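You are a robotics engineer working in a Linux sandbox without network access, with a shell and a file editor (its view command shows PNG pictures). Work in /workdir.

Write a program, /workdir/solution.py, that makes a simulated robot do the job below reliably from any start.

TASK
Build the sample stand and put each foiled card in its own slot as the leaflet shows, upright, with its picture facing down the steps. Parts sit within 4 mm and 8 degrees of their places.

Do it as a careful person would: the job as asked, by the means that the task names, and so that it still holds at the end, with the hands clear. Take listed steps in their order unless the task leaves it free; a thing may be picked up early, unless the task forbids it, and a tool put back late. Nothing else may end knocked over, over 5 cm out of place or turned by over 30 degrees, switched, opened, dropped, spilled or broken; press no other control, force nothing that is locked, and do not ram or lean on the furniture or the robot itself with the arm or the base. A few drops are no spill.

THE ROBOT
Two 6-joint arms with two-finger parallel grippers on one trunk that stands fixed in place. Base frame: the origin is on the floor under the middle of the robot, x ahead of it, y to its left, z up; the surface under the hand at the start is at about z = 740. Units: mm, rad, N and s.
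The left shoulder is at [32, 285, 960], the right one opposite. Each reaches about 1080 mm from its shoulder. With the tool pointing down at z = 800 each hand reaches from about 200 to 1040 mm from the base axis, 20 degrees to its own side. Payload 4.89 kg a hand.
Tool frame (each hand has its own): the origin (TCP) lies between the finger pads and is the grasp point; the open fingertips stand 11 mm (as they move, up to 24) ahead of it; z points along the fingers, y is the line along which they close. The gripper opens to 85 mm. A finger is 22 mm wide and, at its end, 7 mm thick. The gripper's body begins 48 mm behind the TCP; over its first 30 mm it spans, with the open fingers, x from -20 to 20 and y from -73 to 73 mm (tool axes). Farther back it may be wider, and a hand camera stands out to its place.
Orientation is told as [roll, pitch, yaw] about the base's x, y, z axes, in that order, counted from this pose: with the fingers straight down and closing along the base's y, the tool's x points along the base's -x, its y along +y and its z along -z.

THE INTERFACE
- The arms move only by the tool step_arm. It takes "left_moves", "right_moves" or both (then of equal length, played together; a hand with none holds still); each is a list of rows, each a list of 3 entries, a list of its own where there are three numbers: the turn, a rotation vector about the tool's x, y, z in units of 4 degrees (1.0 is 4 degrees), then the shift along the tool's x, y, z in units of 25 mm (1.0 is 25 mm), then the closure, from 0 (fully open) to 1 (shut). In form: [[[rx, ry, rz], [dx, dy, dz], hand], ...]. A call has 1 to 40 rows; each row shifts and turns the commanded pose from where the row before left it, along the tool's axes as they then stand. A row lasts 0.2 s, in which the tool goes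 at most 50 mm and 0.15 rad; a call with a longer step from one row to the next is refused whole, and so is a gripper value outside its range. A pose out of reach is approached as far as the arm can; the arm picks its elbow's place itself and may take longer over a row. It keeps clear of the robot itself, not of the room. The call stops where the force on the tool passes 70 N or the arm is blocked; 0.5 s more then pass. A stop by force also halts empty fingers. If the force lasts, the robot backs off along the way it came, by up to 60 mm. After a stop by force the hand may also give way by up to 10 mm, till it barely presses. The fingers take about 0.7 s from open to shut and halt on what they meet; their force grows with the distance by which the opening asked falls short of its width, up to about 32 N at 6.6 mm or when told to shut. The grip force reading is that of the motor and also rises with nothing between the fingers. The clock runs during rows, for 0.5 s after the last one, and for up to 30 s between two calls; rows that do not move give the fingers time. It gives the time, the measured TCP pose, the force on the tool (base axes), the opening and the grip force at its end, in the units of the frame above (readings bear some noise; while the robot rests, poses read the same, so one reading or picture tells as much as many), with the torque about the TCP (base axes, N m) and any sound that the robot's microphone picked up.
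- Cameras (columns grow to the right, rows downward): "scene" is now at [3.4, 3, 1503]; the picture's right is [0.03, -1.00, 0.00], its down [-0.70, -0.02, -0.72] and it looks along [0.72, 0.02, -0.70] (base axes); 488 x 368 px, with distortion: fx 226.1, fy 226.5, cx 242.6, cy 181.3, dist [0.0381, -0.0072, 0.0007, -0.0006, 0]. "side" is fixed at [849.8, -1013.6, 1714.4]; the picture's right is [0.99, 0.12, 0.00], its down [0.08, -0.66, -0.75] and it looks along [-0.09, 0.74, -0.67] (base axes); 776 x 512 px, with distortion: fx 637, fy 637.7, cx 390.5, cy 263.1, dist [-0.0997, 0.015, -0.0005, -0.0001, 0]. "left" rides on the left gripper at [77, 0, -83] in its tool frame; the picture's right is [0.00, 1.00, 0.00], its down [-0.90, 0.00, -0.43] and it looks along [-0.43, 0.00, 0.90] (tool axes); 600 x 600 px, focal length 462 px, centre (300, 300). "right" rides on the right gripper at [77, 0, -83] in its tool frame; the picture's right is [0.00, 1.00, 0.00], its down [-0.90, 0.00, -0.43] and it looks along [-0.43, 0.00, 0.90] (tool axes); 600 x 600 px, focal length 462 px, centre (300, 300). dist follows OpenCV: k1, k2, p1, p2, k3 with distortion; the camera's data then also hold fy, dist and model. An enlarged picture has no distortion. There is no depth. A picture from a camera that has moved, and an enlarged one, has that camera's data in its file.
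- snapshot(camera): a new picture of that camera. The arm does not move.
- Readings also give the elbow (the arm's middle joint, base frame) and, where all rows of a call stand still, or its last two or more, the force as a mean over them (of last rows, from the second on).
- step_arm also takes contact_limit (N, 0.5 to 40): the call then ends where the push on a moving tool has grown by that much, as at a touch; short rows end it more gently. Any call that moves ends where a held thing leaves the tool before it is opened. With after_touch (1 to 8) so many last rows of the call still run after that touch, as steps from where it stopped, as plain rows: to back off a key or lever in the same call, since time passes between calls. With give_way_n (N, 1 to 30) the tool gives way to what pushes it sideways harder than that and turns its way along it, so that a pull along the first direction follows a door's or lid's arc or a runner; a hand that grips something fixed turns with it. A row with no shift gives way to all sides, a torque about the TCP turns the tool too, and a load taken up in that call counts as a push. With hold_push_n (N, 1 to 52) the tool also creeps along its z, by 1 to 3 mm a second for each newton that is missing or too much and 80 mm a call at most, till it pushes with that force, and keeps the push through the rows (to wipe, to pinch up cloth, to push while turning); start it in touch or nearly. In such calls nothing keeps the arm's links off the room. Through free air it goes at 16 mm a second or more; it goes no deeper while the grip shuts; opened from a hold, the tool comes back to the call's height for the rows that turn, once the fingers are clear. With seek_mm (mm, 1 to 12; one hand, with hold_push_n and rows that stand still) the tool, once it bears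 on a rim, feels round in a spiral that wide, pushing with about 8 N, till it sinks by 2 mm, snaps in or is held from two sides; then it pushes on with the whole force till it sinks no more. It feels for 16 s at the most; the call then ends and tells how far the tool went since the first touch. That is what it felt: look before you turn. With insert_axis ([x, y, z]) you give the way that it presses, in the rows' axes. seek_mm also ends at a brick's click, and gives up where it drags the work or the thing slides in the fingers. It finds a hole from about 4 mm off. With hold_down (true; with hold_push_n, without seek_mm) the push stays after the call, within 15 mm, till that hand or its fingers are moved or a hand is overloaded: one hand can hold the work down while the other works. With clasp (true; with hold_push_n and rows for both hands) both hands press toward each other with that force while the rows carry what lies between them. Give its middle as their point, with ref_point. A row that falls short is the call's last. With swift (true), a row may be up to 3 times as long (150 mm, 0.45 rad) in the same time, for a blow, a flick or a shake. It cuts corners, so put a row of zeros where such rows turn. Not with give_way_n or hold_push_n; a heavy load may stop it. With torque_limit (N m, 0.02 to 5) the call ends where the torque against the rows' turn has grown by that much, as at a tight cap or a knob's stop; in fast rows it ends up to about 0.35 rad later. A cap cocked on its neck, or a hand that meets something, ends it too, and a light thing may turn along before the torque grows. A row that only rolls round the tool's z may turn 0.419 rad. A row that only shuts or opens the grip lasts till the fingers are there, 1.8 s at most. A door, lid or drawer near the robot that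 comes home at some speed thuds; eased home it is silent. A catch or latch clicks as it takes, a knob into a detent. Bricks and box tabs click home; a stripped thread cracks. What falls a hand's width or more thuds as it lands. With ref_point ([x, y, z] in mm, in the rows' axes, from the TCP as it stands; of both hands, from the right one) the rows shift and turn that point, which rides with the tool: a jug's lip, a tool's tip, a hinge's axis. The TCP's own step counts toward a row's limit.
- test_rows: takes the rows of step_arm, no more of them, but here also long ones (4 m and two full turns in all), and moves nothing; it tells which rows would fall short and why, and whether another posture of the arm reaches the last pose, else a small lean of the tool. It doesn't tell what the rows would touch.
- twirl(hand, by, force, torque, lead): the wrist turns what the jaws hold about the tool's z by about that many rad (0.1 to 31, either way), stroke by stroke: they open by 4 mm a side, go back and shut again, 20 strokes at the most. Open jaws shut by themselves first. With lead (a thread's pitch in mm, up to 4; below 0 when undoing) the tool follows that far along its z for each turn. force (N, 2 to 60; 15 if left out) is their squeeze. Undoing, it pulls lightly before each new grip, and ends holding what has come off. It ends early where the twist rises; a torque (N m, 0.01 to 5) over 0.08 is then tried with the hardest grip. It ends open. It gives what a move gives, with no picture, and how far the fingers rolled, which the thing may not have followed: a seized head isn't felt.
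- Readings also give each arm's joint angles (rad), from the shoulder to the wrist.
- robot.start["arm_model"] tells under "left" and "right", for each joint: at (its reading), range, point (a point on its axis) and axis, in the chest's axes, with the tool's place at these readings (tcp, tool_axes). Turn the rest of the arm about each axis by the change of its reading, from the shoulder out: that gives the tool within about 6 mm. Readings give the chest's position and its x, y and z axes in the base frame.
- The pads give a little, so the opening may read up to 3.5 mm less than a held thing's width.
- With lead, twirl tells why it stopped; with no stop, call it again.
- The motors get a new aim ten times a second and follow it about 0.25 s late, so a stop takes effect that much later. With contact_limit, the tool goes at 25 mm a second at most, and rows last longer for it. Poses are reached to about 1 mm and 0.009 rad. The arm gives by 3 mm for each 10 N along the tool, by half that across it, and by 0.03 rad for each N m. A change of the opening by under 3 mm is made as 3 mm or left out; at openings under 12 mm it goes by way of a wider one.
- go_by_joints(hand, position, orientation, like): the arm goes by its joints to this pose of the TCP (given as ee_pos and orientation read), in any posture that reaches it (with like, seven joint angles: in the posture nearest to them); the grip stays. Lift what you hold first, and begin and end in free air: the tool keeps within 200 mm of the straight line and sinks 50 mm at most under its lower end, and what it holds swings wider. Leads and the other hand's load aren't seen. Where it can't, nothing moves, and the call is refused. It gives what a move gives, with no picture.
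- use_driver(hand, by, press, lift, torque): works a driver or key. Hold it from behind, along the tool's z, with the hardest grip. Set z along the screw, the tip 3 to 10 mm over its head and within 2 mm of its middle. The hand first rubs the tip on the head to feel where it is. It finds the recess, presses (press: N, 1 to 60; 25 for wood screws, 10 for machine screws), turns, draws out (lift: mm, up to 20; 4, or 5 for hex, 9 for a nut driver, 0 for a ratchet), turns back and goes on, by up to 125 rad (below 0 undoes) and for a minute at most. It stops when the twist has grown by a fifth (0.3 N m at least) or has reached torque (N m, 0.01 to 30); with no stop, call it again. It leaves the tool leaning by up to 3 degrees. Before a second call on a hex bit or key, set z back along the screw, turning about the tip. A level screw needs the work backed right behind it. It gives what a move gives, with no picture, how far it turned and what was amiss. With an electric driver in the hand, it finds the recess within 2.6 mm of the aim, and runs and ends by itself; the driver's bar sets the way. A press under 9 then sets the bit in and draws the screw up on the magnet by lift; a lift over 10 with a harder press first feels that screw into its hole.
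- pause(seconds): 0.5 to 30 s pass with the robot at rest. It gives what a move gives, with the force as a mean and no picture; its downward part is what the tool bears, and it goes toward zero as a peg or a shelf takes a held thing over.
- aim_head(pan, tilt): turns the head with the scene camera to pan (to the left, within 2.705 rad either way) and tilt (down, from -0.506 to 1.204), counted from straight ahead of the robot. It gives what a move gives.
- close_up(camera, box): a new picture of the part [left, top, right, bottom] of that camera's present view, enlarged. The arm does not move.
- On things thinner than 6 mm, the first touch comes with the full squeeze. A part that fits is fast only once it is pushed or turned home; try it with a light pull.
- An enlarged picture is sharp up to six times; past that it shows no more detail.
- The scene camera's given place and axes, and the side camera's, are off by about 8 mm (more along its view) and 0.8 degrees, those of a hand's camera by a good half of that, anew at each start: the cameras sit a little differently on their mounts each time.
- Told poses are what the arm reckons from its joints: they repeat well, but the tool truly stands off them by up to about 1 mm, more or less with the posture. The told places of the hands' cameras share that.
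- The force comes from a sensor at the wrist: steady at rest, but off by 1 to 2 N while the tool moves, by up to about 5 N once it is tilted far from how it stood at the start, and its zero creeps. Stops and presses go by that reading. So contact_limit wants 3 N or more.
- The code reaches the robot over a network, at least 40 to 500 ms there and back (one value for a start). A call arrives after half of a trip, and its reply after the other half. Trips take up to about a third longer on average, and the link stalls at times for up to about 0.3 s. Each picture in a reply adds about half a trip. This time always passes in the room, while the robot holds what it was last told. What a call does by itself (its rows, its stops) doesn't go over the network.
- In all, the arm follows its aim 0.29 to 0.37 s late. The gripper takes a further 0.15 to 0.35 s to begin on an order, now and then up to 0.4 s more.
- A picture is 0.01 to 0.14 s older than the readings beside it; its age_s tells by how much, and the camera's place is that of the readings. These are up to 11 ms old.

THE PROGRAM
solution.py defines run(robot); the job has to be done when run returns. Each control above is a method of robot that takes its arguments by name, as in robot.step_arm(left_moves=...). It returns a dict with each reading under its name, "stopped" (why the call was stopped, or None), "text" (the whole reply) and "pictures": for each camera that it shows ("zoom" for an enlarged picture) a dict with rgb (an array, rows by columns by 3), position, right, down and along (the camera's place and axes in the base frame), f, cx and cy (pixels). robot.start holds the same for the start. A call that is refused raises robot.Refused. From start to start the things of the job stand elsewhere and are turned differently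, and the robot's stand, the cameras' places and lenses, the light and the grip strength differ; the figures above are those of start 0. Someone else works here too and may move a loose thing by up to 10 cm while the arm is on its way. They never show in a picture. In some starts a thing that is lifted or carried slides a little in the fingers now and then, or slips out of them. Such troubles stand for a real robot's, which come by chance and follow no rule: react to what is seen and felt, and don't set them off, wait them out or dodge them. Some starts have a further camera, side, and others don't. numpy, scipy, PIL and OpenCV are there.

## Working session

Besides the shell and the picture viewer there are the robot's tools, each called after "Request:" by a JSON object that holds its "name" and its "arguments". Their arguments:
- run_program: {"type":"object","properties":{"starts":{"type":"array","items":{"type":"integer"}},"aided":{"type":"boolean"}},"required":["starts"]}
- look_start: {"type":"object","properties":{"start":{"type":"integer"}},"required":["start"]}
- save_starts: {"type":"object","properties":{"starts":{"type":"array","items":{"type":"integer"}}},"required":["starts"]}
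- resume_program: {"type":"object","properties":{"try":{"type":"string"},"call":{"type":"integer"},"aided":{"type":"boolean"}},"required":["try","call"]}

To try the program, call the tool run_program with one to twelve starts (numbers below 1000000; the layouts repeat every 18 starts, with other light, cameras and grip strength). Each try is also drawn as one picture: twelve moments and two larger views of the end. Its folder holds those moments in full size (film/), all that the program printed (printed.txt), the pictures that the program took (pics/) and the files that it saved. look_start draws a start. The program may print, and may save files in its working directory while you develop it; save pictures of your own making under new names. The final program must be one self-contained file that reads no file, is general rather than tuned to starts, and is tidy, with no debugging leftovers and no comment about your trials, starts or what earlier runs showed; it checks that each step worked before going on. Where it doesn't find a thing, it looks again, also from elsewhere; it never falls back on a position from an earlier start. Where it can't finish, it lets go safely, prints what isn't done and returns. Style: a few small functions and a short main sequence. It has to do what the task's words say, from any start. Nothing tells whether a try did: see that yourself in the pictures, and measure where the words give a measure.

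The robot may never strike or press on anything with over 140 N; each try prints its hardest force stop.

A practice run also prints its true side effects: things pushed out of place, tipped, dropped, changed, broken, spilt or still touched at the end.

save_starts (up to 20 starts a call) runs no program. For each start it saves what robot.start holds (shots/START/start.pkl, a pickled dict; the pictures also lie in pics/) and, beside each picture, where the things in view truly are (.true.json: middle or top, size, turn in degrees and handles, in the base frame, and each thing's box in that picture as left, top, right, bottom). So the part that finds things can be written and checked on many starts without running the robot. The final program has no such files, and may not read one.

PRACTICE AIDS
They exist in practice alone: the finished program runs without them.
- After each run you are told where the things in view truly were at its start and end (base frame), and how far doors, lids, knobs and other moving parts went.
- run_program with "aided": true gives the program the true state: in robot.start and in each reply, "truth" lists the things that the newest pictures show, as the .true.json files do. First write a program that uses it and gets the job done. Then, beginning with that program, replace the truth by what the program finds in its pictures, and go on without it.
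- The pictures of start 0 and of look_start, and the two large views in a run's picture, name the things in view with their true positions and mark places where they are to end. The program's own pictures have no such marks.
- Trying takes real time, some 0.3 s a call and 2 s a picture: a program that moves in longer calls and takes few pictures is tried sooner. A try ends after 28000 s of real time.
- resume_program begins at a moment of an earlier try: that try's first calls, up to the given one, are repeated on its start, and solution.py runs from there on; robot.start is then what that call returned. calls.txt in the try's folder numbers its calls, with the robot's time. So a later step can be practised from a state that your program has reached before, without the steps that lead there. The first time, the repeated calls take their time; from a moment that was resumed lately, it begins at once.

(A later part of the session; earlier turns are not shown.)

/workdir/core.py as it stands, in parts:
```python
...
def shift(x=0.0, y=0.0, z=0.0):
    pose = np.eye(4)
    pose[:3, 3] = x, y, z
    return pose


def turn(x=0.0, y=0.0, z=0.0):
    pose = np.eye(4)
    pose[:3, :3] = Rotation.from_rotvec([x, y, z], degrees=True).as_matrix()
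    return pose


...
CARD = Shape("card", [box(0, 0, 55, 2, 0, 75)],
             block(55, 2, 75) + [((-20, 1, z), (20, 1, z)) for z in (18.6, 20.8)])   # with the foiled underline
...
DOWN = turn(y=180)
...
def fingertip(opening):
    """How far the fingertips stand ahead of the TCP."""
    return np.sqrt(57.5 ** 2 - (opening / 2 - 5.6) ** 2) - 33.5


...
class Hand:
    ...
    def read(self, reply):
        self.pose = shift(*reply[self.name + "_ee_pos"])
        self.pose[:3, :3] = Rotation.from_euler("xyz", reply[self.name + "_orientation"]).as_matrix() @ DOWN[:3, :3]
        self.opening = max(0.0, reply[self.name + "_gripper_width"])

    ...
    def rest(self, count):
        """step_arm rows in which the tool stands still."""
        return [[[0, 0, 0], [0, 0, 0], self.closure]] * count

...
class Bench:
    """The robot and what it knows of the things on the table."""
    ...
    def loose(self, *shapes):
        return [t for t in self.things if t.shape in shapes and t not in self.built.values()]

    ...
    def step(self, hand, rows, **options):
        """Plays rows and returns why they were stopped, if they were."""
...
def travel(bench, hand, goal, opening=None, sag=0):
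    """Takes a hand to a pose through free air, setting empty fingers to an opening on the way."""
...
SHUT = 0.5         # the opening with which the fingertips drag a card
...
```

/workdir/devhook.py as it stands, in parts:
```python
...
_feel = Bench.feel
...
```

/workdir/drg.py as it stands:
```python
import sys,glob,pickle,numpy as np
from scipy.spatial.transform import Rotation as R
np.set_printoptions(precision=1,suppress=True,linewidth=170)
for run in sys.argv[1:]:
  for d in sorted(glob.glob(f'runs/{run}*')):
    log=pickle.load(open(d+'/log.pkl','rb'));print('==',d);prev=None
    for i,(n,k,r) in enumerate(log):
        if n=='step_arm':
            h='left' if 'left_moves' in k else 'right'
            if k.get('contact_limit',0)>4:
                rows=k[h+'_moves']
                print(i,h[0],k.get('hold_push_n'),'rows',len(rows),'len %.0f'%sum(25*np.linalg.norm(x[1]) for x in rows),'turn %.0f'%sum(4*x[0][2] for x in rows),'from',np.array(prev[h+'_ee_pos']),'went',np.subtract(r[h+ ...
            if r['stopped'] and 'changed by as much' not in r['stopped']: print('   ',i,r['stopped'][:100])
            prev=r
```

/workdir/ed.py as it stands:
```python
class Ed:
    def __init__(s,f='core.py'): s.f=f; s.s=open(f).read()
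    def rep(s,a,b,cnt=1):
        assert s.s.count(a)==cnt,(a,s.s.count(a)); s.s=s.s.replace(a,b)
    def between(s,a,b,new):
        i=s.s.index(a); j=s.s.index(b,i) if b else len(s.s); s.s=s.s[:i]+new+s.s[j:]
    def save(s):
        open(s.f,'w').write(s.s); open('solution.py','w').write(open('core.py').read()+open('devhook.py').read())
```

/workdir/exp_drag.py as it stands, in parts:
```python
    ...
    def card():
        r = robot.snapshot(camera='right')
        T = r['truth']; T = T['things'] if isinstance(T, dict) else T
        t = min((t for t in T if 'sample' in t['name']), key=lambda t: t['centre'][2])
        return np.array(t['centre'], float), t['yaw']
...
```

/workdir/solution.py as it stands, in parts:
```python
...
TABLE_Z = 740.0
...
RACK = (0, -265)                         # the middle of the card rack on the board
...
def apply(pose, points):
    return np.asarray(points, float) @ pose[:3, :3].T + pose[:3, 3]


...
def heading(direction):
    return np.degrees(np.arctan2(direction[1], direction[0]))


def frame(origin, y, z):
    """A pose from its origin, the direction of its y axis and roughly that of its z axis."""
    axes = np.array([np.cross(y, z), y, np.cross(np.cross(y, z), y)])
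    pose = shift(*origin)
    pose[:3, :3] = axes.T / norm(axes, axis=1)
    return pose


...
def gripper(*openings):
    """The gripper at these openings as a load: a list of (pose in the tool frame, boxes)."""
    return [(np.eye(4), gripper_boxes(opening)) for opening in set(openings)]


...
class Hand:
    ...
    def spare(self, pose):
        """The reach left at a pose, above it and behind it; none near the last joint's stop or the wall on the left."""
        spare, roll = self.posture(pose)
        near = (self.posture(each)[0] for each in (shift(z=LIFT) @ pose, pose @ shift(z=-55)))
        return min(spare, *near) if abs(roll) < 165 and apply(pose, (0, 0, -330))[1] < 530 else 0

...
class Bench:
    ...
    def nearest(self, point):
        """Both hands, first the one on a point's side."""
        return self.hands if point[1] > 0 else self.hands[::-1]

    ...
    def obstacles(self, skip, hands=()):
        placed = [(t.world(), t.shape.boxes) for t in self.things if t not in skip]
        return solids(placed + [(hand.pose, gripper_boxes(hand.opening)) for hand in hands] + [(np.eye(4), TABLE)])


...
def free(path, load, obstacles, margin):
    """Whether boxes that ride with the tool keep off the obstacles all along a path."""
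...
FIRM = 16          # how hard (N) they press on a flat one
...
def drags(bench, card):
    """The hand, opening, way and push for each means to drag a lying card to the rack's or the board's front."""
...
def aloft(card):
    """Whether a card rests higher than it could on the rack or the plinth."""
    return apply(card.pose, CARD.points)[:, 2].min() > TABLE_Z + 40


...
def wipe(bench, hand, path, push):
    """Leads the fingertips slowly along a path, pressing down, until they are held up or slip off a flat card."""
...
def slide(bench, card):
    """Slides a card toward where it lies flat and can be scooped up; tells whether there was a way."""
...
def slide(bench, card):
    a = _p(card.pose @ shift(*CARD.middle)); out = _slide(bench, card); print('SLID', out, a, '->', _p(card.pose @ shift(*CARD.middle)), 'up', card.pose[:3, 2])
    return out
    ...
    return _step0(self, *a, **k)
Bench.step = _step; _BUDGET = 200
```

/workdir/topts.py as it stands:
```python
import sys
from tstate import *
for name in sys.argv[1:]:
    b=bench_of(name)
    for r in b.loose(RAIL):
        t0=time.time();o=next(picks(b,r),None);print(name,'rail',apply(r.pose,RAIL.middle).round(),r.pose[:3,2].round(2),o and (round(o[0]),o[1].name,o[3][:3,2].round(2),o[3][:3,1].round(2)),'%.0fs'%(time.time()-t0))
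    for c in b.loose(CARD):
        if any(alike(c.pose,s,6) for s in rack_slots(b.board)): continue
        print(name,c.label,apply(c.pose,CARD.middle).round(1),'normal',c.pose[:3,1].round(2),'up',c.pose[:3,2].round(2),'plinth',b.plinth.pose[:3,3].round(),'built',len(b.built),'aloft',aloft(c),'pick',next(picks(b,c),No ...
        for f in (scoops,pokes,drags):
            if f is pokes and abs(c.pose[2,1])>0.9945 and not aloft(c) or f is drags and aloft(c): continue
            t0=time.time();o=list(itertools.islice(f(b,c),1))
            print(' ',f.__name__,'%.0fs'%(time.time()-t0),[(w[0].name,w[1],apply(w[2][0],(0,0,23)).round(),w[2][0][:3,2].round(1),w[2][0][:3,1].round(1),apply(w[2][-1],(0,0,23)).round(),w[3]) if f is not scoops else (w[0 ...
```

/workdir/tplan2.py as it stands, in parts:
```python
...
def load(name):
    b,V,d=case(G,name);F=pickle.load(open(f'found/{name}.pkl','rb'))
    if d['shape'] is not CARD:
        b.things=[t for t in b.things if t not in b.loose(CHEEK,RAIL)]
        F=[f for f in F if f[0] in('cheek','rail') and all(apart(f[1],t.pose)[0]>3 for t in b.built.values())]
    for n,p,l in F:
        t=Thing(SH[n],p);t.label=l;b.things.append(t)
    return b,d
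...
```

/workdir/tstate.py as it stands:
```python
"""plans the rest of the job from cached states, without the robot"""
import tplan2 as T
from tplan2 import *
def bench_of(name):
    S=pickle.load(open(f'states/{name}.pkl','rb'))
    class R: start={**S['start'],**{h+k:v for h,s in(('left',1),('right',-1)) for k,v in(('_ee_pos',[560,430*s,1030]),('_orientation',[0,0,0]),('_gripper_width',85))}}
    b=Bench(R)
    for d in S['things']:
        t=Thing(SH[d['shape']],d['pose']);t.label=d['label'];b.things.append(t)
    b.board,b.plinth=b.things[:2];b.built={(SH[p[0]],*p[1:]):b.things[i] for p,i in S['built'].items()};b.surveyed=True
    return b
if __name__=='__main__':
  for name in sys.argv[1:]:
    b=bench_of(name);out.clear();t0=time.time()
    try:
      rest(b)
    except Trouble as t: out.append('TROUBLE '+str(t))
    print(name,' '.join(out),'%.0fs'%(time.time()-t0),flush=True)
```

```bash
cd /workdir; python3 drg.py 052_; grep -v "search\|fit(\|SEATED" runs/052_start5011/printed.txt | cut -c1-200 | head -70
```

```text
== runs/052_start5011
24 r 16 rows 10 len 18 turn 0 from [ 838.2 -238.3  789.7] went [-12.7  -4.9  -0.2] dyaw 0 F [6.1, 3.4, 15.1] w 0.0 
25 r 16 rows 10 len 20 turn -0 from [ 825.5 -243.2  789.5] went [-17.7  -6.9   0.1] dyaw 0 F [7.2, 4.0, 15.4] w 0.0 
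26 r 16 rows 10 len 20 turn 0 from [ 807.8 -250.1  789.6] went [-17.9  -6.8   0.4] dyaw 0 F [7.4, 3.3, 15.7] w 0.0 
27 r 16 rows 10 len 20 turn -0 from [ 789.9 -256.9  790. ] went [-18.   -7.3  -0.4] dyaw 0 F [7.0, 3.6, 15.6] w 0.0 
28 r 16 rows 10 len 20 turn -0 from [ 771.9 -264.2  789.6] went [-18.4  -7.1  -0.3] dyaw 0 F [5.8, 2.8, 13.2] w 0.0 
29 r 16 rows 10 len 20 turn -0 from [ 753.5 -271.3  789.3] went [-17.6  -6.8  -1.6] dyaw -0 F [7.4, 3.5, 14.2] w 0.0 
55 r 16 rows 10 len 17 turn -0 from [ 814.6 -248.9  789.6] went [-12.3  -4.5   0. ] dyaw 0 F [6.9, 3.9, 15.1] w 0.0 
56 r 16 rows 10 len 19 turn 0 from [ 802.3 -253.4  789.6] went [-17.5  -7.    0. ] dyaw 0 F [7.3, 3.3, 14.8] w 0.0 
57 r 16 rows 10 len 19 turn 0 from [ 784.8 -260.4  789.6] went [-16.6  -7.5   0. ] dyaw 0 F [6.4, 4.2, 15.0] w 0.0 
58 r 16 rows 10 len 19 turn 0 from [ 768.2 -267.9  789.6] went [-16.9  -7.3  -0.2] dyaw 0 F [6.1, 3.5, 13.7] w 0.0 
59 r 16 rows 10 len 19 turn 0 from [ 751.3 -275.2  789.4] went [-16.   -6.5  -1.9] dyaw 0 F [7.8, 3.8, 16.0] w 0.0 
85 r 16 rows 10 len 17 turn 0 from [ 814.3 -244.7  789.5] went [-9.9 -7.5  0. ] dyaw 0 F [6.6, 5.0, 15.0] w 0.0 
86 r 16 rows 10 len 19 turn -0 from [ 804.4 -252.2  789.5] went [-15.4 -11.4   0.4] dyaw 0 F [5.8, 6.2, 15.5] w 0.0 
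87 r 16 rows 10 len 19 turn -0 from [ 789.  -263.6  789.9] went [-14.8 -10.8  -0.5] dyaw -0 F [5.9, 5.5, 15.7] w 0.0 
88 r 16 rows 10 len 19 turn -0 from [ 774.2 -274.4  789.4] went [-14.7 -11.2   0.1] dyaw 0 F [6.1, 5.6, 15.8] w 0.0 
89 r 16 rows 10 len 19 turn -0 from [ 759.5 -285.6  789.5] went [-7.3 -5.3 -1.8] dyaw 0 F [-2.0, -0.6, 2.6] w 0.0 stopped in row 7 (
115 r 16 rows 10 len 17 turn -0 from [ 807.8 -247.   789.6] went [-13.6  -0.9   0.1] dyaw 0 F [7.1, 1.8, 15.8] w 0.0 
116 r 16 rows 10 len 19 turn -0 from [ 794.2 -247.9  789.7] went [-12.   -1.1   0.2] dyaw 0 F [-3.7, -0.2, 5.4] w 0.0 stopped in row 8 (
142 r 16 rows 10 len 17 turn 0 from [ 785.4 -248.5  789.8] went [-11.3  -6.5  -0.3] dyaw 0 F [5.7, 4.2, 15.0] w 0.0 
143 r 16 rows 10 len 19 turn -0 from [ 774.1 -255.   789.5] went [-15.4  -8.6   0.2] dyaw 0 F [6.1, 4.3, 16.1] w 0.0 
144 r 16 rows 10 len 19 turn -0 from [ 758.7 -263.6  789.7] went [-12.4  -7.4   0.4] dyaw 0 F [-1.6, -0.3, 2.1] w 0.0 stopped in row 9 (
170 r 16 rows 10 len 17 turn 0 from [ 751.2 -269.4  787.6] went [-2.9 -1.5  0.1] dyaw -0 F [-0.3, 0.0, 0.4] w 0.0 stopped in row 8 (
196 r 16 rows 10 len 18 turn -0 from [ 809.  -315.8  789.7] went [-8.2  3.   0.4] dyaw 0 F [-2.1, 0.5, 2.7] w 0.0 stopped in row 9 (
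RESUMED 369 720.0 720.0
AGAIN card ('cream', 'star') [ 812.43 -238.91  766.13] normal [-0.02 -0.   -1.  ] up [-1.   -0.04  0.02]
AGAIN lacking [] built 13
   #21 feel went [  1.    1.  -56.7] left 1.23 F [-0.8, 0.1, 0.5] T [-0.03, -0.13, -0.02] 
   #22 STOP stopped in row 11 (right hand): touch
   #22 feel went [ 0.3  0.3 -7.1] left 9.88 F [-0.6, -0.1, 1.2] T [-0.02, -0.14, 0.0] 
AGAIN card ('cream', 'star') [ 789.35 -248.07  766.  ] normal [-0.01  0.   -1.  ] up [-1.    0.    0.01]
AGAIN lacking [] built 13
SLID True [ 812.43 -238.91  766.13] [-88.97  -0.02  92.34] -> [ 714.44 -277.83  764.54] [-89.87  -0.72  91.24] up [-1.   -0.02  0.  ]
   #52 feel went [ -1.3   1.5 -60.3] left 1.07 F [-0.9, 0.0, 0.8] T [0.0, -0.13, -0.02] 
   #53 STOP stopped in row 10 (right hand): touch
   #53 feel went [ 0.5 -0.5 -5.3] left 9.79 F [-0.8, 0.0, 1.8] T [0.0, -0.16, 0.0] 
AGAIN card ('cream', 'star') [ 788.92 -245.46  766.06] normal [-0.01  0.01 -1.  ] up [-1.    0.    0.01]
AGAIN lacking [] built 13
SLID True [ 789.35 -248.07  766.  ] [-89.35  -0.24  89.98] -> [ 713.23 -280.47  765.98] [-88.95  -0.4   90.27] up [-1.   -0.    0.02]
   #82 feel went [  0.2   1.5 -58.7] left 0.91 F [-1.0, 0.1, 0.6] T [-0.02, -0.16, 0.0] 
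   #83 STOP stopped in row 8 (right hand): touch
   #83 feel went [ 0.   0.2 -5.8] left 9.69 F [-0.9, 0.3, 1.0] T [-0.07, -0.13, -0.02] 
   #89 STOP stopped in row 7 (right hand): touch
AGAIN card ('cream', 'star') [ 783.17 -247.72  766.23] normal [-0.02  0.   -1.  ] up [-1.   -0.01  0.02]
AGAIN lacking [] built 13
SLID True [ 788.92 -245.46  766.06] [-89.29  -0.33  89.75] -> [ 727.33 -291.54  762.07] [-90.34  -0.41  89.94] up [-1.    0.   -0.01]
   #112 feel went [ -1.8   1.6 -61.1] left 1.35 F [-0.9, 0.3, 0.4] T [-0.05, -0.14, -0.02] 
   #113 STOP stopped in row 9 (right hand): touch
   #113 feel went [ 0.  -0.2 -5.2] left 9.79 F [-0.6, 0.2, 1.3] T [-0.03, -0.12, -0.02] 
   #116 STOP stopped in row 8 (right hand): touch
AGAIN card ('cream', 'star') [ 759.6  -249.19  766.39] normal [-0.01  0.   -1.  ] up [-1.   -0.01  0.01]
AGAIN lacking [] built 13
SLID True [ 783.17 -247.72  766.23] [-88.96  -0.01  90.35] -> [ 759.6  -249.19  766.39] [-89.52  -0.18  90.68] up [-1.   -0.01  0.01]
   #139 feel went [  0.6  -0.1 -59.7] left 0.67 F [-0.5, 0.2, 0.5] T [-0.03, -0.09, -0.02] 
   #140 STOP stopped in row 10 (right hand): touch
   #140 feel went [ 0.   0.2 -5.8] left 9.98 F [-0.7, 0.3, 1.1] T [-0.03, -0.13, -0.03] 
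   #144 STOP stopped in row 9 (right hand): touch
AGAIN card ('cream', 'star') [ 725.97 -269.29  766.34] normal [-0.02  0.01 -1.  ] up [-1.   -0.    0.02]
AGAIN lacking [] built 13
SLID True [ 759.6  -249.19  766.39] [-89.52  -0.18  90.68] -> [ 725.97 -269.29  766.34] [-89.03  -0.63  90.16] up [-1.   -0.    0.02]
   #167 feel went [ -0.2   1.1 -58.9] left 0.66 F [-1.1, 0.1, 0.7] T [-0.02, -0.17, -0.03] 
   #168 STOP stopped in row 11 (right hand): touch
   #168 feel went [ 0.3 -0.3 -8. ] left 7.36 F [-0.8, 0.4, 0.9] T [-0.07, -0.15, -0.04] 
   #170 STOP stopped in row 8 (right hand): touch
AGAIN card ('cream', 'star') [ 784.44 -314.34  766.03] normal [-0.02  0.   -1.  ] up [-1.    0.05  0.02]
AGAIN lacking [] built 13
SLID True [ 725.97 -269.29  766.34] [-89.03  -0.63  90.16] -> [ 723.07 -271.03  766.26] [-89.07  -0.63  90.2 ] up [-1.   -0.    0.02]
   #193 feel went [ -1.7   0.5 -59.3] left 0.96 F [-0.9, 0.5, 0.5] T [-0.08, -0.12, -0.02] 
   #194 STOP stopped in row 10 (right hand): touch
   #194 feel went [ 0.2  0.2 -6.7] left 9.87 F [-0.7, 0.7, 1.4] T [-0.11, -0.08, -0.04] 
   #196 STOP stopped in row 9 (right hand): touch
Traceback (most recent call last):
  File "solution.py", line 1663, in run
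    try: _run(rec)
         ~~~~^^^^^
  File "solution.py", line 1540, in run
    build(bench)
    ~~~~~^^^^^^^
  File "solution.py", line 1527, in build
    if not any(fill(bench, place) for place in places) and not any(slide(bench, card) for card in cards):
                                                               ~~~^^^^^^^^^^^^^^^^^^^^^^^^^^^^^^^^^^^^^^
  File "solution.py", line 1527, in <genexpr>
    if not any(fill(bench, place) for place in places) and not any(slide(bench, card) for card in cards):
                                                                   ~~~~~^^^^^^^^^^^^^
  File "solution.py", line 1632, in slide
    a = _p(card.pose @ shift(*CARD.middle)); out = _slide(bench, card); print('SLID', out, a, '->', _p(card.pose @ shift(*CARD.middle)), 'up', card.pose[:3, 2])
                                                   ~~~~~~^^^^^^^^^^^^^
  File "solution.py", line 1308, in slide
    look_again(bench)
    ~~~~~~~~~~^^^^^^^
  File "solution.py", line 1618, in look_again
    _look_again(bench)
    ~~~~~~~~~~~^^^^^^^
  File "solution.py", line 1007, in look_again
```

```bash
cd /workdir && cat > exp_drag2.py <<'EOF'

_BUDGET = 600
def _true_card(bench):
    r = bench.robot.snapshot(camera='right')
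    c = [t for t in r['truth'] if 'sample' in str(t.get('name', t)) and (t.get('middle') or t.get('top'))[2] < 775]
    if not c: print(r['truth'])
    return np.array(c[0].get('middle') or c[0].get('top'), float), c[0]
def _run(robot):
    bench = Bench(robot); hand = bench.right; B = bench.board.pose[:3, 3]
    bench.things = [t for t in bench.things if t not in bench.loose(CARD)]
    z = 764 + 2 + fingertip(SHUT)
    travel(bench, hand, shift(800, -250, z + 110) @ DOWN, SHUT)
    mid, raw = _true_card(bench); print(raw)
    for push, stride, back, yaw, twist in _TRIALS:
        d = -1 if mid[0] > 790 else 1
        start = shift(mid[0] - d * back, mid[1], z) @ turn(z=yaw) @ DOWN
        bench.step(hand, hand.rows([start @ shift(z=-40), start @ shift(z=-4)], 25) + hand.rest(1))
        _feel(bench, hand, start @ shift(z=10), 1)
        p0 = hand.pose
        goal = shift(d * 55, np.clip(-250 - mid[1], -10, 10)) @ p0 @ turn(z=twist)
        rows = hand.rows([goal], stride)
        bench.step(hand, hand.rest(4), hold_push_n=push)
        lim = dict(contact_limit=6 + 0.6 * push) if stride <= 5 else {}
        st = bench.step(hand, rows, hold_push_n=push, **lim); p1 = hand.pose; F = robot.log[-1][2]['right_contact_force']
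        bench.step(hand, hand.rows([hand.pose @ shift(z=-12)], 4) + [[[0, 0, 0], [0, 0, -1.6], hand.closure]] * 2 + hand.rest(1))
        new, raw = _true_card(bench)
        print('TRIAL', (push, stride, back, yaw, twist), 'card from', mid[:2], 'finger', p1[:3, 3] - p0[:3, 3], 'card', (new - mid)[:2], {k: v for k, v in raw.items() if 'turn' in k}, F, (st or '')[:18])
        mid = new
_TRIALS = [t for t in [(16, 5, 0, 0, 0), (16, 2, 0, 0, 0), (8, 5, 10, 0, 0), (8, 2, 10, 0, 0), (24, 5, 10, 0, 0), (16, 12, 15, 0, 0), (8, 12, 15, 0, 0), (16, 5, 15, 0, 0), (4, 1.5, 15, 0, 0), (16, 4, 10, 0, 20)] for _ in range(3)]
EOF
python3 mkstate.py 051_start5011:369 exp_drag2.py; ls shots/*/ | head -5; python3 -c "
import json,glob
f=glob.glob('shots/*/pics/*right*.true.json')[0];print(json.load(open(f)))" | cut -c1-700
```

```text
369 t 720.0 built 13 held []
shots/0/:
pics
start.pkl

shots/1/:
{'time_s': 0.0, 'things': [{'name': 'stepped cheek', 'centre': [720.0, 305.0, 798.0], 'size': [12.0, 132.0, 93.0], 'yaw': -90.0, 'tilt': 0, 'foot_top_z': [752.0, 845.0]}, {'name': 'stepped cheek', 'centre': [886.0, 305.0, 798.0], 'size': [12.0, 132.0, 93.0], 'yaw': -90.0, 'tilt': 0, 'foot_top_z': [752.0, 845.0]}, {'name': 'card rail', 'centre': [803.0, 240.0, 761.0], 'size': [234.0, 20.0, 18.0], 'yaw': 0.0, 'tilt': 0, 'foot_top_z': [752.0, 770.0]}, {'name': 'flower sample', 'centre': [753.0, -333.0, 789.0], 'size': [55.0, 2.0, 75.0], 'yaw': -90.0, 'tilt': 0, 'foot_top_z': [752.0, 827.0], 'box': [192, 333, 264, 374]}, {'name': 'star sample', 'centre': [853.0, -247.0, 789.0], 'size': [55.0, 2.
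```

```bash
cd /workdir && python3 - <<'EOF'
s=open('exp_drag2.py').read()
a=s.index("def _true_card"); b=s.index("def _run")
s=s[:a]+'''def _true_card(bench):
    r = bench.robot.snapshot(camera='right')
    T = r['truth']; T = T['things'] if isinstance(T, dict) else T
    c = [t for t in T if 'sample' in t['name'] and t['centre'][2] < 775]
    if not c: print(r['truth'])
    return np.array(c[0]['centre'], float), {'turn': c[0]['yaw']}
'''+s[b:]
open('exp_drag2.py','w').write(s)
EOF
python3 mkstate.py 051_start5011:369 exp_drag2.py
```

```text
369 t 720.0 built 13 held []
```

Request:
{"name": "resume_program", "arguments": {"try": "051_start5011", "call": 367, "aided": true}}

```text
start 5011: the program ran to its end; ended at 1040 s after 182 calls; force stops 0; side effects: none; picture: runs/053_start5011/film.png
truly, at the start (base frame, mm): stepped cheek middle [720.0, 305.0, 798.0], turned -90.0 degrees; stepped cheek middle [886.0, 305.0, 798.0], turned -90.0 degrees; card rail middle [803.0, 240.0, 761.0], turned 0.0 degrees; flower sample middle [753.0, -333.0, 789.0], turned -90.0 degrees; star sample middle [853.0, -247.0, 789.0], turned -90.0 degrees; wreath sample middle [703.0, -247.0, 789.0], turned -90.0 degrees; card rail middle [728.0, 185.0, 761.0], turned -11.0 degrees; star sample middle [803.0, -333.0, 789.0], turned -90.0 degrees; wreath sample middle [903.0, -247.0, 789.0], turned -90.0 degrees; flower sample middle [703.0, -333.0, 789.0], turned -90.0 degrees; card rail middle [803.0, 130.0, 761.0], turned 0.0 degrees; wreath sample middle [803.0, -247.0, 789.0], turned -90.0 degrees; flower sample middle [753.0, -247.0, 789.0], turned -90.0 degrees; star sample middle [853.0, -333.0, 789.0], turned -90.0 degrees; stand plinth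 middle [813.0, -45.0, 761.0], turned -90.0 degrees; work board middle [803.0, -25.0, 752.0], turned -90.0 degrees
truly, at the end (base frame, mm): stepped cheek middle [814.0, -150.0, 806.0], turned -90.0 degrees; stepped cheek middle [813.0, 60.0, 806.0], turned -90.0 degrees; card rail middle [858.0, -45.0, 851.0], turned -90.0 degrees; flower sample middle [770.0, 18.0, 833.0], turned -90.0 degrees; star sample middle [770.0, -46.0, 833.0], turned -90.0 degrees; wreath sample middle [770.0, -109.0, 833.0], turned -90.0 degrees; card rail middle [770.0, -46.0, 799.0], turned 90.0 degrees; star sample middle [811.0, 19.0, 859.0], turned -90.0 degrees; wreath sample middle [814.0, -46.0, 859.0], turned -90.0 degrees; flower sample middle [814.0, -109.0, 859.0], turned -90.0 degrees; card rail middle [813.0, -45.0, 825.0], turned 90.0 degrees; wreath sample middle [860.0, 19.0, 885.0], turned -90.0 degrees; flower sample middle [858.0, -45.0, 885.0], turned -90.0 degrees; star sample middle [791.0, -247.0, 765.0], turned -91.0 degrees; work board middle [803.0, -25.0, 752.0], turned -90.0 degrees; stand plinth middle [813.0, -45.0, 761.0], turned -90.0 degrees
TOP stopped in row 8 (right hand): touch
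   #174 STOP stopped in row 6 (right hand): touch
TRIAL (16, 4, 10, 0, 20) card from [ 808. -248.] finger [-10.8  -0.6   0.3] card [-9.  1.] {'turn': -91.0} [-1.4, -0.2, 1.3] stopped in row 6 (
   #178 STOP stopped in row 8 (right hand): touch
   #180 STOP stopped in row 7 (right hand): touch
TRIAL (16, 4, 10, 0, 20) card from [ 799. -247.] finger [-16.8  -0.9   0. ] card [-8.  0.] {'turn': -91.0} [-2.2, 0.0, 2.8] stopped in row 7 (



                                                                                                                                                                                                                                                                                                                                                                                                                                                                                                                                                                                                                                                                                                                                                                                                                                                                                                                                                                                                                                                                                                                                                                                                                                                                                                                                                                                                                                                                                                                                                                                                                                                                                                                                                                                                                                                                                                                                                                                                                                        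                                        
cpu 2.1 calls 183
```

```bash
cd /workdir; grep TRIAL runs/053_start5011/printed.txt | cut -c1-170
```

```text
TRIAL (16, 5, 0, 0, 0) card from [ 812. -239.] finger [-8.9 -2.2  0.1] card [-7. -2.] {'turn': -88.0} [-2.9, -1.1, 5.0] stopped in row 5 (
TRIAL (16, 5, 0, 0, 0) card from [ 805. -241.] finger [-9.8 -1.7  0. ] card [-9. -1.] {'turn': -88.0} [-0.6, 0.1, 0.6] stopped in row 5 (
TRIAL (16, 5, 0, 0, 0) card from [ 796. -242.] finger [-8.8 -1.5  0. ] card [-5. -1.] {'turn': -88.0} [-2.0, -0.5, 2.0] stopped in row 5 (
TRIAL (16, 2, 0, 0, 0) card from [ 791. -243.] finger [-11.9  -1.7   0. ] card [-8. -1.] {'turn': -88.0} [-1.1, -0.1, 1.1] stopped in row 9 (
TRIAL (16, 2, 0, 0, 0) card from [ 783. -244.] finger [ 9.8 -0.4  0. ] card [10.  0.] {'turn': -88.0} [-1.3, -0.4, 0.8] stopped in row 7 (
TRIAL (16, 2, 0, 0, 0) card from [ 793. -244.] finger [-15.2  -1.6   0. ] card [-11.  -1.] {'turn': -88.0} [-2.4, -0.1, 3.6] stopped in row 11 
TRIAL (8, 5, 10, 0, 0) card from [ 782. -245.] finger [ 1.4 -0.2 -0.1] card [1. 0.] {'turn': -88.0} [-0.3, 0.1, 1.4] stopped in row 3 (
TRIAL (8, 5, 10, 0, 0) card from [ 783. -245.] finger [ 3.4 -0.2  0. ] card [3. 0.] {'turn': -88.0} [-1.1, 0.1, 0.4] stopped in row 3 (
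TRIAL (8, 5, 10, 0, 0) card from [ 786. -245.] finger [2.7 0.1 0.2] card [2. 0.] {'turn': -88.0} [-0.9, -0.5, 2.8] stopped in row 3 (
TRIAL (8, 2, 10, 0, 0) card from [ 788. -245.] finger [ 4.4 -0.5  0.2] card [3. 0.] {'turn': -88.0} [-0.1, -0.2, 3.2] stopped in row 4 (
TRIAL (8, 2, 10, 0, 0) card from [ 791. -245.] finger [-53.9  -5.5  -0.2] card [-27.  -3.] {'turn': -89.0} [2.7, 1.0, 6.7] 
TRIAL (8, 2, 10, 0, 0) card from [ 764. -248.] finger [4.2 0.1 0.1] card [3. 1.] {'turn': -89.0} [-1.2, -0.1, 1.5] stopped in row 4 (
TRIAL (24, 5, 10, 0, 0) card from [ 767. -247.] finger [ 6.  -0.1  0. ] card [8. 0.] {'turn': -89.0} [0.5, -0.2, 3.4] stopped in row 4 (
TRIAL (24, 5, 10, 0, 0) card from [ 775. -247.] finger [ 4.6 -0.3  0. ] card [4. 0.] {'turn': -89.0} [0.0, -0.2, 2.0] stopped in row 3 (
TRIAL (24, 5, 10, 0, 0) card from [ 779. -247.] finger [4.3 0.1 0.2] card [4. 0.] {'turn': -89.0} [0.6, 0.0, 3.2] stopped in row 3 (
TRIAL (16, 12, 15, 0, 0) card from [ 783. -247.] finger [53.4 -2.1 -0.3] card [34. -1.] {'turn': -90.0} [-9.3, 0.6, 15.3] 
TRIAL (16, 12, 15, 0, 0) card from [ 817. -248.] finger [-50.3  -1.5  -0.4] card [-28.   0.] {'turn': -90.0} [8.2, 1.1, 16.3] 
TRIAL (16, 12, 15, 0, 0) card from [ 789. -248.] finger [53.5 -1.5 -0.3] card [28.  0.] {'turn': -90.0} [-9.6, 0.4, 15.5] 
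TRIAL (8, 12, 15, 0, 0) card from [ 817. -248.] finger [-52.6  -2.2  -0.1] card [-25.   0.] {'turn': -90.0} [2.9, 1.1, 6.7] 
TRIAL (8, 12, 15, 0, 0) card from [ 792. -248.] finger [-53.6  -1.8  -0.5] card [-17.   0.] {'turn': -90.0} [3.0, -0.2, 8.0] 
TRIAL (8, 12, 15, 0, 0) card from [ 775. -248.] finger [54.4 -1.8 -0.2] card [27.  0.] {'turn': -90.0} [-5.7, 0.7, 8.5] 
TRIAL (16, 5, 15, 0, 0) card from [ 802. -248.] finger [-9.7 -0.3  0.1] card [-7.  0.] {'turn': -90.0} [-0.8, 0.1, 1.0] stopped in row 5 (
TRIAL (16, 5, 15, 0, 0) card from [ 795. -248.] finger [-7.9 -0.5  0.2] card [-4.  0.] {'turn': -90.0} [-0.9, 0.3, 0.5] stopped in row 5 (
TRIAL (16, 5, 15, 0, 0) card from [ 791. -248.] finger [-12.5  -0.7   0.3] card [-10.   0.] {'turn': -90.0} [-0.3, 0.2, 0.7] stopped in row 6 (
TRIAL (4, 1.5, 15, 0, 0) card from [ 781. -248.] finger [55.3 -3.6  0.1] card [26.  0.] {'turn': -90.0} [-2.9, 0.9, 3.9] 
TRIAL (4, 1.5, 15, 0, 0) card from [ 807. -248.] finger [-55.7  -0.3  -0.2] card [-18.   0.] {'turn': -90.0} [1.0, -0.9, 3.6] 
TRIAL (4, 1.5, 15, 0, 0) card from [ 789. -248.] finger [54.8 -4.1 -0.1] card [28.  0.] {'turn': -90.0} [-2.8, 0.4, 4.2] 
TRIAL (16, 4, 10, 0, 20) card from [ 817. -248.] finger [-11.6  -0.8  -0.2] card [-9.  0.] {'turn': -90.0} [-2.9, -0.4, 4.3] stopped in row 6 (
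TRIAL (16, 4, 10, 0, 20) card from [ 808. -248.] finger [-10.8  -0.6   0.3] card [-9.  1.] {'turn': -91.0} [-1.4, -0.2, 1.3] stopped in row 6 (
TRIAL (16, 4, 10, 0, 20) card from [ 799. -247.] finger [-16.8  -0.9   0. ] card [-8.  0.] {'turn': -91.0} [-2.2, 0.0, 2.8] stopped in row 7 (
```

```bash
cd /workdir && python3 - <<'EOF'
s=open('exp_drag2.py').read()
a=s.index("    for push, stride, back, yaw, twist in _TRIALS:")
s=s[:a]+'''    for kind, push, stride in _TRIALS:
        d = -1 if mid[0] > 800 else 1; back = 12
        start = shift(mid[0] - d * back, mid[1], z) @ DOWN
        bench.step(hand, hand.rows([start @ shift(z=-40), start @ shift(z=-4)], 25) + hand.rest(1))
        _feel(bench, hand, start @ shift(z=10), 1)
        p0 = hand.pose; dy = np.clip(-247 - mid[1], -10, 10)
        at = lambda s, y=0, a=0: shift(d * s, dy * s / 54 + y) @ p0 @ turn(z=a)
        if kind == 'plain': path = [at(54)]
        if kind == 'saw': path = [at(s + e) for s in range(9, 55, 9) for e in (5, 0)] + [at(56)]
        if kind == 'twist': path = [at(s, 0, 14 * (-1) ** i) for i, s in enumerate(range(9, 55, 9))]
        if kind == 'zig': path = [at(s, 6 * (-1) ** i) for i, s in enumerate(range(9, 55, 9))]
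        if kind == 'turn': path = [at(6, 0, 15), at(12, 0, 30), at(54, 0, 30)]
        rows = hand.rest(4) + hand.rows(path, stride); st = None
        st = bench.step(hand, rows, hold_push_n=push, contact_limit=min(40, 10 + 1.5 * push)); p1 = hand.pose; F = robot.log[-1][2]['right_contact_force']
        bench.step(hand, hand.rows([hand.pose @ shift(z=-12)], 4) + [[[0, 0, 0], [0, 0, -1.6], hand.closure]] * 2 + hand.rest(1))
        new, raw = _true_card(bench)
        print('TRIAL', (kind, push, stride), 'card from', mid[:2], 'finger', p1[:3, 3] - p0[:3, 3], 'card', (new - mid)[:2], raw, F, (st or '')[:18])
        mid = new
_TRIALS = [t for t in [('plain', 16, 2), ('saw', 16, 2.6), ('saw', 16, 5), ('plain', 24, 2), ('zig', 16, 3), ('twist', 16, 3), ('turn', 16, 2), ('plain', 16, 2)] for _ in range(4)]
'''
open('exp_drag2.py','w').write(s)
EOF
python3 mkstate.py 051_start5011:369 exp_drag2.py
```

```text
369 t 720.0 built 13 held []
```

Request:
{"name": "resume_program", "arguments": {"try": "051_start5011", "call": 367, "aided": true}}

```text
start 5011: the program ran to its end; ended at 1185 s after 166 calls; force stops 0; side effects: none; picture: runs/054_start5011/film.png
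truly, at the start (base frame, mm): stepped cheek middle [720.0, 305.0, 798.0], turned -90.0 degrees; stepped cheek middle [886.0, 305.0, 798.0], turned -90.0 degrees; card rail middle [803.0, 240.0, 761.0], turned 0.0 degrees; flower sample middle [753.0, -333.0, 789.0], turned -90.0 degrees; star sample middle [853.0, -247.0, 789.0], turned -90.0 degrees; wreath sample middle [703.0, -247.0, 789.0], turned -90.0 degrees; card rail middle [728.0, 185.0, 761.0], turned -11.0 degrees; star sample middle [803.0, -333.0, 789.0], turned -90.0 degrees; wreath sample middle [903.0, -247.0, 789.0], turned -90.0 degrees; flower sample middle [703.0, -333.0, 789.0], turned -90.0 degrees; card rail middle [803.0, 130.0, 761.0], turned 0.0 degrees; wreath sample middle [803.0, -247.0, 789.0], turned -90.0 degrees; flower sample middle [753.0, -247.0, 789.0], turned -90.0 degrees; star sample middle [853.0, -333.0, 789.0], turned -90.0 degrees; stand plinth middle [813.0, -45.0, 761.0], turned -90.0 degrees; work board middle [803.0, -25.0, 752.0], turned -90.0 degrees
truly, at the end (base frame, mm): stepped cheek middle [811.0, -150.0, 806.0], turned -90.0 degrees; stepped cheek middle [811.0, 60.0, 806.0], turned -90.0 degrees; card rail middle [855.0, -45.0, 851.0], turned -90.0 degrees; flower sample middle [768.0, 18.0, 833.0], turned -90.0 degrees; star sample middle [768.0, -46.0, 833.0], turned -90.0 degrees; wreath sample middle [767.0, -109.0, 833.0], turned -91.0 degrees; card rail middle [767.0, -45.0, 799.0], turned 90.0 degrees; star sample middle [808.0, 19.0, 859.0], turned -90.0 degrees; wreath sample middle [811.0, -46.0, 859.0], turned -90.0 degrees; flower sample middle [812.0, -109.0, 859.0], turned -90.0 degrees; card rail middle [811.0, -45.0, 825.0], turned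 90.0 degrees; wreath sample middle [858.0, 18.0, 885.0], turned -90.0 degrees; flower sample middle [855.0, -45.0, 885.0], turned -90.0 degrees; star sample middle [836.0, -247.0, 765.0], turned -90.0 degrees; work board middle [801.0, -25.0, 752.0], turned -90.0 degrees; stand plinth middle [811.0, -45.0, 761.0], turned -90.0 degrees
hand): touch
TRIAL ('plain', 16, 2) card from [ 836. -247.] finger [-48.9  -0.5  -0.8] card [0. 0.] {'turn': -90.0} [7.5, -0.1, 15.2] 
   #158 STOP stopped in row 8 (right hand): touch
TRIAL ('plain', 16, 2) card from [ 836. -247.] finger [-48.8  -0.2  -0.8] card [0. 0.] {'turn': -90.0} [7.5, 0.5, 14.2] 
   #163 STOP stopped in row 7 (right hand): touch
TRIAL ('plain', 16, 2) card from [ 836. -247.] finger [-49.4  -0.2  -0.6] card [0. 0.] {'turn': -90.0} [7.5, -0.6, 14.6] 



                                                                                                                                                                                                                                                                                                                                                                                                                                                                                                                                                                                                                                                                                                                                                                                                                                                                                                                                                                                                                                                                                                                                                                                                                                                                                                                                                                                                                                                                                                                                                                                                                                             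                                                                                                                                                                                                                                                                                                                                                                                                                                   
cpu 2.6 calls 167
```

```bash
cd /workdir; grep TRIAL runs/054_start5011/printed.txt | cut -c1-170
```

```text
TRIAL ('plain', 16, 2) card from [ 812. -239.] finger [-49.2  -8.2   0. ] card [-41.  -8.] {'turn': -88.0} [7.6, 1.7, 17.7] 
TRIAL ('plain', 16, 2) card from [ 771. -247.] finger [51.1  0.2 -0.4] card [47.  1.] {'turn': -88.0} [-10.0, 0.2, 16.1] 
TRIAL ('plain', 16, 2) card from [ 818. -246.] finger [-48.7  -0.1  -0.6] card [-29.  -1.] {'turn': -89.0} [7.1, -0.3, 14.9] 
TRIAL ('plain', 16, 2) card from [ 789. -247.] finger [51.8  0.4 -0.4] card [49.  1.] {'turn': -89.0} [-8.7, 0.1, 15.6] 
TRIAL ('saw', 16, 2.6) card from [ 838. -246.] finger [-52.9  -0.4  -0.5] card [-46.  -1.] {'turn': -90.0} [0.8, 0.0, 15.6] 
TRIAL ('saw', 16, 2.6) card from [ 792. -247.] finger [56.1  0.5 -0.4] card [49.  1.] {'turn': -90.0} [-2.2, -0.3, 15.5] 
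TRIAL ('saw', 16, 2.6) card from [ 841. -246.] finger [-52.4  -2.1  -0.6] card [-2. -1.] {'turn': -90.0} [0.6, 0.5, 15.9] 
TRIAL ('saw', 16, 2.6) card from [ 839. -247.] finger [-52.2  -0.1  -0.8] card [-1.  1.] {'turn': -90.0} [1.0, -1.5, 17.6] 
TRIAL ('saw', 16, 5) card from [ 838. -246.] finger [-54.   -0.4  -0.6] card [0. 0.] {'turn': -90.0} [2.8, -1.4, 16.4] 
TRIAL ('saw', 16, 5) card from [ 838. -246.] finger [-54.   -2.1  -0.7] card [0. 0.] {'turn': -90.0} [-0.3, 0.2, 17.3] 
TRIAL ('saw', 16, 5) card from [ 838. -246.] finger [-54.1  -1.9  -0.7] card [ 0. -1.] {'turn': -90.0} [3.2, 0.5, 16.8] 
TRIAL ('saw', 16, 5) card from [ 838. -247.] finger [-53.4   0.5  -0.8] card [0. 1.] {'turn': -90.0} [3.7, -0.8, 15.9] 
TRIAL ('plain', 24, 2) card from [ 838. -246.] finger [-47.1  -0.2  -0.8] card [0. 0.] {'turn': -90.0} [12.5, 0.2, 24.1] 
TRIAL ('plain', 24, 2) card from [ 838. -246.] finger [-46.6  -0.8  -0.7] card [ 0. -1.] {'turn': -90.0} [11.6, 0.4, 22.9] 
TRIAL ('plain', 24, 2) card from [ 838. -247.] finger [-46.5   0.1  -1. ] card [0. 1.] {'turn': -90.0} [12.1, -0.8, 23.4] 
TRIAL ('plain', 24, 2) card from [ 838. -246.] finger [-46.8   0.3  -1. ] card [0. 0.] {'turn': -90.0} [12.0, 0.1, 23.3] 
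TRIAL ('zig', 16, 3) card from [ 838. -246.] finger [-50.9  -3.   -0.6] card [-1. -1.] {'turn': -90.0} [5.3, 6.0, 15.2] 
TRIAL ('zig', 16, 3) card from [ 837. -247.] finger [-50.7  -3.   -0.4] card [0. 0.] {'turn': -90.0} [4.9, 5.6, 14.7] 
TRIAL ('zig', 16, 3) card from [ 837. -247.] finger [-50.8  -3.1  -0.4] card [ 0. -1.] {'turn': -90.0} [4.6, 5.8, 14.6] 
TRIAL ('zig', 16, 3) card from [ 837. -248.] finger [-50.6  -3.6  -0.5] card [0. 0.] {'turn': -90.0} [4.5, 6.1, 14.6] 
TRIAL ('twist', 16, 3) card from [ 837. -248.] finger [-48.9   0.4  -0.4] card [0. 0.] {'turn': -90.0} [6.7, -0.1, 14.4] 
TRIAL ('twist', 16, 3) card from [ 837. -248.] finger [-49.4   0.4  -0.5] card [0. 0.] {'turn': -90.0} [7.2, -0.1, 14.9] 
TRIAL ('twist', 16, 3) card from [ 837. -248.] finger [-50.2   0.3  -0.6] card [0. 0.] {'turn': -90.0} [6.6, -0.3, 14.7] 
TRIAL ('twist', 16, 3) card from [ 837. -248.] finger [-49.3   0.3  -0.6] card [0. 0.] {'turn': -90.0} [6.3, -0.3, 15.0] 
TRIAL ('turn', 16, 2) card from [ 837. -248.] finger [-50.1   1.2  -0.5] card [0. 1.] {'turn': -90.0} [7.2, 0.3, 14.7] 
TRIAL ('turn', 16, 2) card from [ 837. -247.] finger [-50.3   0.9  -0.5] card [0. 0.] {'turn': -90.0} [7.2, -0.4, 14.8] 
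TRIAL ('turn', 16, 2) card from [ 837. -247.] finger [-51.2  -0.7  -0.5] card [-1.  0.] {'turn': -90.0} [7.4, 0.0, 14.5] 
TRIAL ('turn', 16, 2) card from [ 836. -247.] finger [-49.8  -0.7  -0.5] card [0. 0.] {'turn': -90.0} [7.6, 0.5, 15.4] 
TRIAL ('plain', 16, 2) card from [ 836. -247.] finger [-48.9   0.3  -0.6] card [0. 0.] {'turn': -90.0} [7.1, 0.0, 14.4] 
TRIAL ('plain', 16, 2) card from [ 836. -247.] finger [-48.9  -0.5  -0.8] card [0. 0.] {'turn': -90.0} [7.5, -0.1, 15.2] 
TRIAL ('plain', 16, 2) card from [ 836. -247.] finger [-48.8  -0.2  -0.8] card [0. 0.] {'turn': -90.0} [7.5, 0.5, 14.2] 
TRIAL ('plain', 16, 2) card from [ 836. -247.] finger [-49.4  -0.2  -0.6] card [0. 0.] {'turn': -90.0} [7.5, -0.6, 14.6] 
```

```bash
cd /workdir && python3 - <<'EOF'
from ed import Ed
e=Ed()
e.between('def drags(bench, card):','def aloft(card):','''def drags(bench, card):
    """The hand, opening, way and push for each means to drag a lying card to the rack's or the board's front."""
    others, board, middle = bench.obstacles([card]), bench.board.pose, apply(card.pose, CARD.middle)
    _, y, z = apply(inv(board), middle)
    front, lanes, lying = -152, (y, y - 50, y + 50), card.pose
    now = shift(*middle) @ turn(z=heading(card.pose[:2, 2]))
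    spots = [now[:3, :2] @ spot for spot in ((0, 0), (25, 0), (-25, 0), (0, 16), (0, -16))]
    on_rack = [spot for spot in spots if (abs(apply(inv(board), middle + spot)[:2] - RACK) < (128, 83)).all()]
    if on_rack:   # pressed there, it lies flat on the rack even if it hangs over the edge
        now, z, spots = shift(z=25 - z) @ now, 25, on_rack
        front, lanes, lying = -117, (-265, -295, -235), now @ frame((-37.5, 0, 0), (0, 0, 1), (1, 0, 0))
    for spot, yaw, lane, hand in itertools.product(spots, (0, 90, -90), lanes, bench.nearest(middle)):
        start = shift(*now[:3, 3] + spot) @ shift(z=fingertip(SHUT) + 2) @ turn(z=yaw) @ DOWN
        way = apply(board, (front + max(0, -spot[0]), lane, z)) - now[:3, 3]
        load = gripper(SHUT) + [(inv(start) @ shift(z=2) @ lying, CARD.boxes)]
        sidestep = [[(10, 0), (10, way[1])]] if on_rack else []   # in line with the slots, its edge dips into one
        for corners in sidestep + [[], [(way[0], 0)], [(0, way[1])]]:
            path = [start] + [shift(*corner) @ start for corner in (*corners, way)]
            if abs(lane) < 335 and min(hand.spare(start), hand.spare(path[-1])) > 10 and free(path, load, others, 0):
                yield hand, SHUT, path, FIRM if abs(lying[2, 1]) > 0.99 else 4


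''')
e.between('def wipe(bench, hand, path, push):','def slide(bench, card):','''def wipe(bench, hand, path, push):
    """Leads the fingertips slowly along a path, pressing down, until they are held up or slip off a flat card."""
    options = {"hold_push_n": push, "contact_limit": 10 + 1.5 * push} if push else {"contact_limit": 6}
    rows = hand.rest(4) + hand.rows(path, 2 if push else 5)
    lowest = hand.pose[2, 3] - 1.5 if push == FIRM else TABLE_Z
    for first in range(0, len(rows), 10):
        if bench.step(hand, rows[first:first + 10], **options) or hand.pose[2, 3] < lowest:
            break


''')
e.save()
EOF
python3 topts.py 051_start5011_369 048_start4018_321 048_start4024_362 | cut -c1-220; python3 mkstate.py 051_start5011:369; sed -i 's/_BUDGET = 200/_BUDGET = 170/' solution.py
```

```text
051_start5011_369 ('cream', 'star') [ 812.4 -239.2  766. ] normal [-0.02  0.   -1.  ] up [-1.   -0.04  0.02] plinth [812. -45. 752.] built 13 aloft False pick False
  scoops 0s []
  drags 0s [('right', 0.5, array([ 812., -239.,  767.]), array([ 0.,  0., -1.]), array([0., 1., 0.]), array([ 686., -290.,  767.]), 16)]
048_start4018_321 ('black', 'wreath') [660.3 -58.6 753.1] normal [ 0.01 -0.   -1.  ] up [-0.52 -0.85 -0.  ] plinth [813.  55. 752.] built 8 aloft False pick False
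  scoops 0s [('right', array([-0.5 ,  0.  , -0.87]), array([ 0.8 ,  0.43, -0.42]))]
  drags 0s [('right', 0.5, array([660., -59., 756.]), array([ 0.,  0., -1.]), array([0., 1., 0.]), array([651., -59., 756.]), 16)]
048_start4018_321 ('cream', 'wreath') [ 869.4 -147.1  765.8] normal [-0.01  0.01 -1.  ] up [-1.    0.    0.01] plinth [813.  55. 752.] built 8 aloft False pick False
  scoops 0s []
  drags 1s []
048_start4018_321 ('blue', 'flower') [835.3 -54.2 854.6] normal [-0.51  0.02  0.86] up [0.86 0.   0.51] plinth [813.  55. 752.] built 8 aloft True pick False
  scoops 0s [('right', array([0.5 , 0.  , 0.87]), array([ 0.87,  0.31, -0.39]))]
  pokes 0s [('right', 30, array([887., -74., 874.]), array([ 0.4,  0. , -0.9]), array([ 0., -1.,  0.]), array([727., -74., 874.]), 0)]
048_start4024_362 ('cream', 'flower') [ 838.6 -368.8  797.8] normal [-0.85  0.02  0.52] up [ 0.52 -0.01  0.85] plinth [863. -96. 752.] built 11 aloft False pick False
  scoops 0s []
  pokes 0s [('right', 30, array([ 878., -389.,  825.]), array([ 0., -0., -1.]), array([0., 1., 0.]), array([ 778., -388.,  825.]), 0)]
  drags 0s [('right', 0.5, array([ 839., -369.,  767.]), array([ 0.,  0., -1.]), array([0., 1., 0.]), array([ 736., -341.,  767.]), 16)]
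048_start4024_362 ('cream', 'star') [ 938.8 -305.9  767.1] normal [ 0.03 -0.    1.  ] up [-0. -1. -0.] plinth [863. -96. 752.] built 11 aloft False pick False
  scoops 0s []
  drags 1s []
369 t 720.0 built 13 held []
```

Request:
{"name": "resume_program", "arguments": {"try": "051_start5011", "call": 367}}

```text
start 5011: the program ran to its end; ended at 925 s after 83 calls; force stops 0; side effects: none; picture: runs/055_start5011/film.png
truly, at the start (base frame, mm): stepped cheek middle [720.0, 305.0, 798.0], turned -90.0 degrees; stepped cheek middle [886.0, 305.0, 798.0], turned -90.0 degrees; card rail middle [803.0, 240.0, 761.0], turned 0.0 degrees; flower sample middle [753.0, -333.0, 789.0], turned -90.0 degrees; star sample middle [853.0, -247.0, 789.0], turned -90.0 degrees; wreath sample middle [703.0, -247.0, 789.0], turned -90.0 degrees; card rail middle [728.0, 185.0, 761.0], turned -11.0 degrees; star sample middle [803.0, -333.0, 789.0], turned -90.0 degrees; wreath sample middle [903.0, -247.0, 789.0], turned -90.0 degrees; flower sample middle [703.0, -333.0, 789.0], turned -90.0 degrees; card rail middle [803.0, 130.0, 761.0], turned 0.0 degrees; wreath sample middle [803.0, -247.0, 789.0], turned -90.0 degrees; flower sample middle [753.0, -247.0, 789.0], turned -90.0 degrees; star sample middle [853.0, -333.0, 789.0], turned -90.0 degrees; stand plinth middle [813.0, -45.0, 761.0], turned -90.0 degrees; work board middle [803.0, -25.0, 752.0], turned -90.0 degrees
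truly, at the end (base frame, mm): stepped cheek middle [813.0, -150.0, 806.0], turned -90.0 degrees; stepped cheek middle [813.0, 60.0, 806.0], turned -90.0 degrees; card rail middle [857.0, -45.0, 851.0], turned -90.0 degrees; flower sample middle [770.0, 18.0, 833.0], turned -90.0 degrees; star sample middle [769.0, -46.0, 833.0], turned -90.0 degrees; wreath sample middle [769.0, -110.0, 833.0], turned -90.0 degrees; card rail middle [769.0, -46.0, 799.0], turned 90.0 degrees; star sample middle [810.0, 19.0, 859.0], turned -90.0 degrees; wreath sample middle [813.0, -46.0, 859.0], turned -90.0 degrees; flower sample middle [814.0, -109.0, 859.0], turned -90.0 degrees; card rail middle [813.0, -45.0, 825.0], turned 90.0 degrees; wreath sample middle [859.0, 18.0, 885.0], turned -90.0 degrees; flower sample middle [857.0, -45.0, 885.0], turned -90.0 degrees; star sample middle [856.0, -110.0, 885.0], turned -90.0 degrees; folded blue t-shirt middle [824.0, 475.0, 771.0], turned -89.0 degrees; folded blue t-shirt middle [823.0, 466.0, 750.0], turned -91.0 degrees
1]
   SEATED cream wreath card of step 2 True 2.02 mm 1.67 deg [812.1  -45.59 860.88]
   SEATED blue flower card of step 2 True 1.99 mm 1.94 deg [ 811.37 -108.74  859.89]
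   SEATED blue wreath card of step 3 True 3.08 mm 1.19 deg [859.07  18.51 885.59]
   SEATED black flower card of step 3 True 0.74 mm 0.86 deg [856.56 -44.68 885.18]
   SEATED cream star card of step 3 True 1.83 mm 0.28 deg [ 854.28 -109.47  886.34]
The stand is built and all nine cards are in their slots.



                                                                                                                                                                                                                                                                                                                                                                                                                                                                                                                                                                                                                                                                                                                                                                                                                                                                                                                                                                                                                                                                                                                                                                                                                                                                                                                                                                                                                                                                                                                                                                                                                                                                                                                                                                                                                                                                                                                                                                                                                                                                                
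cpu 30.8 calls 84
```

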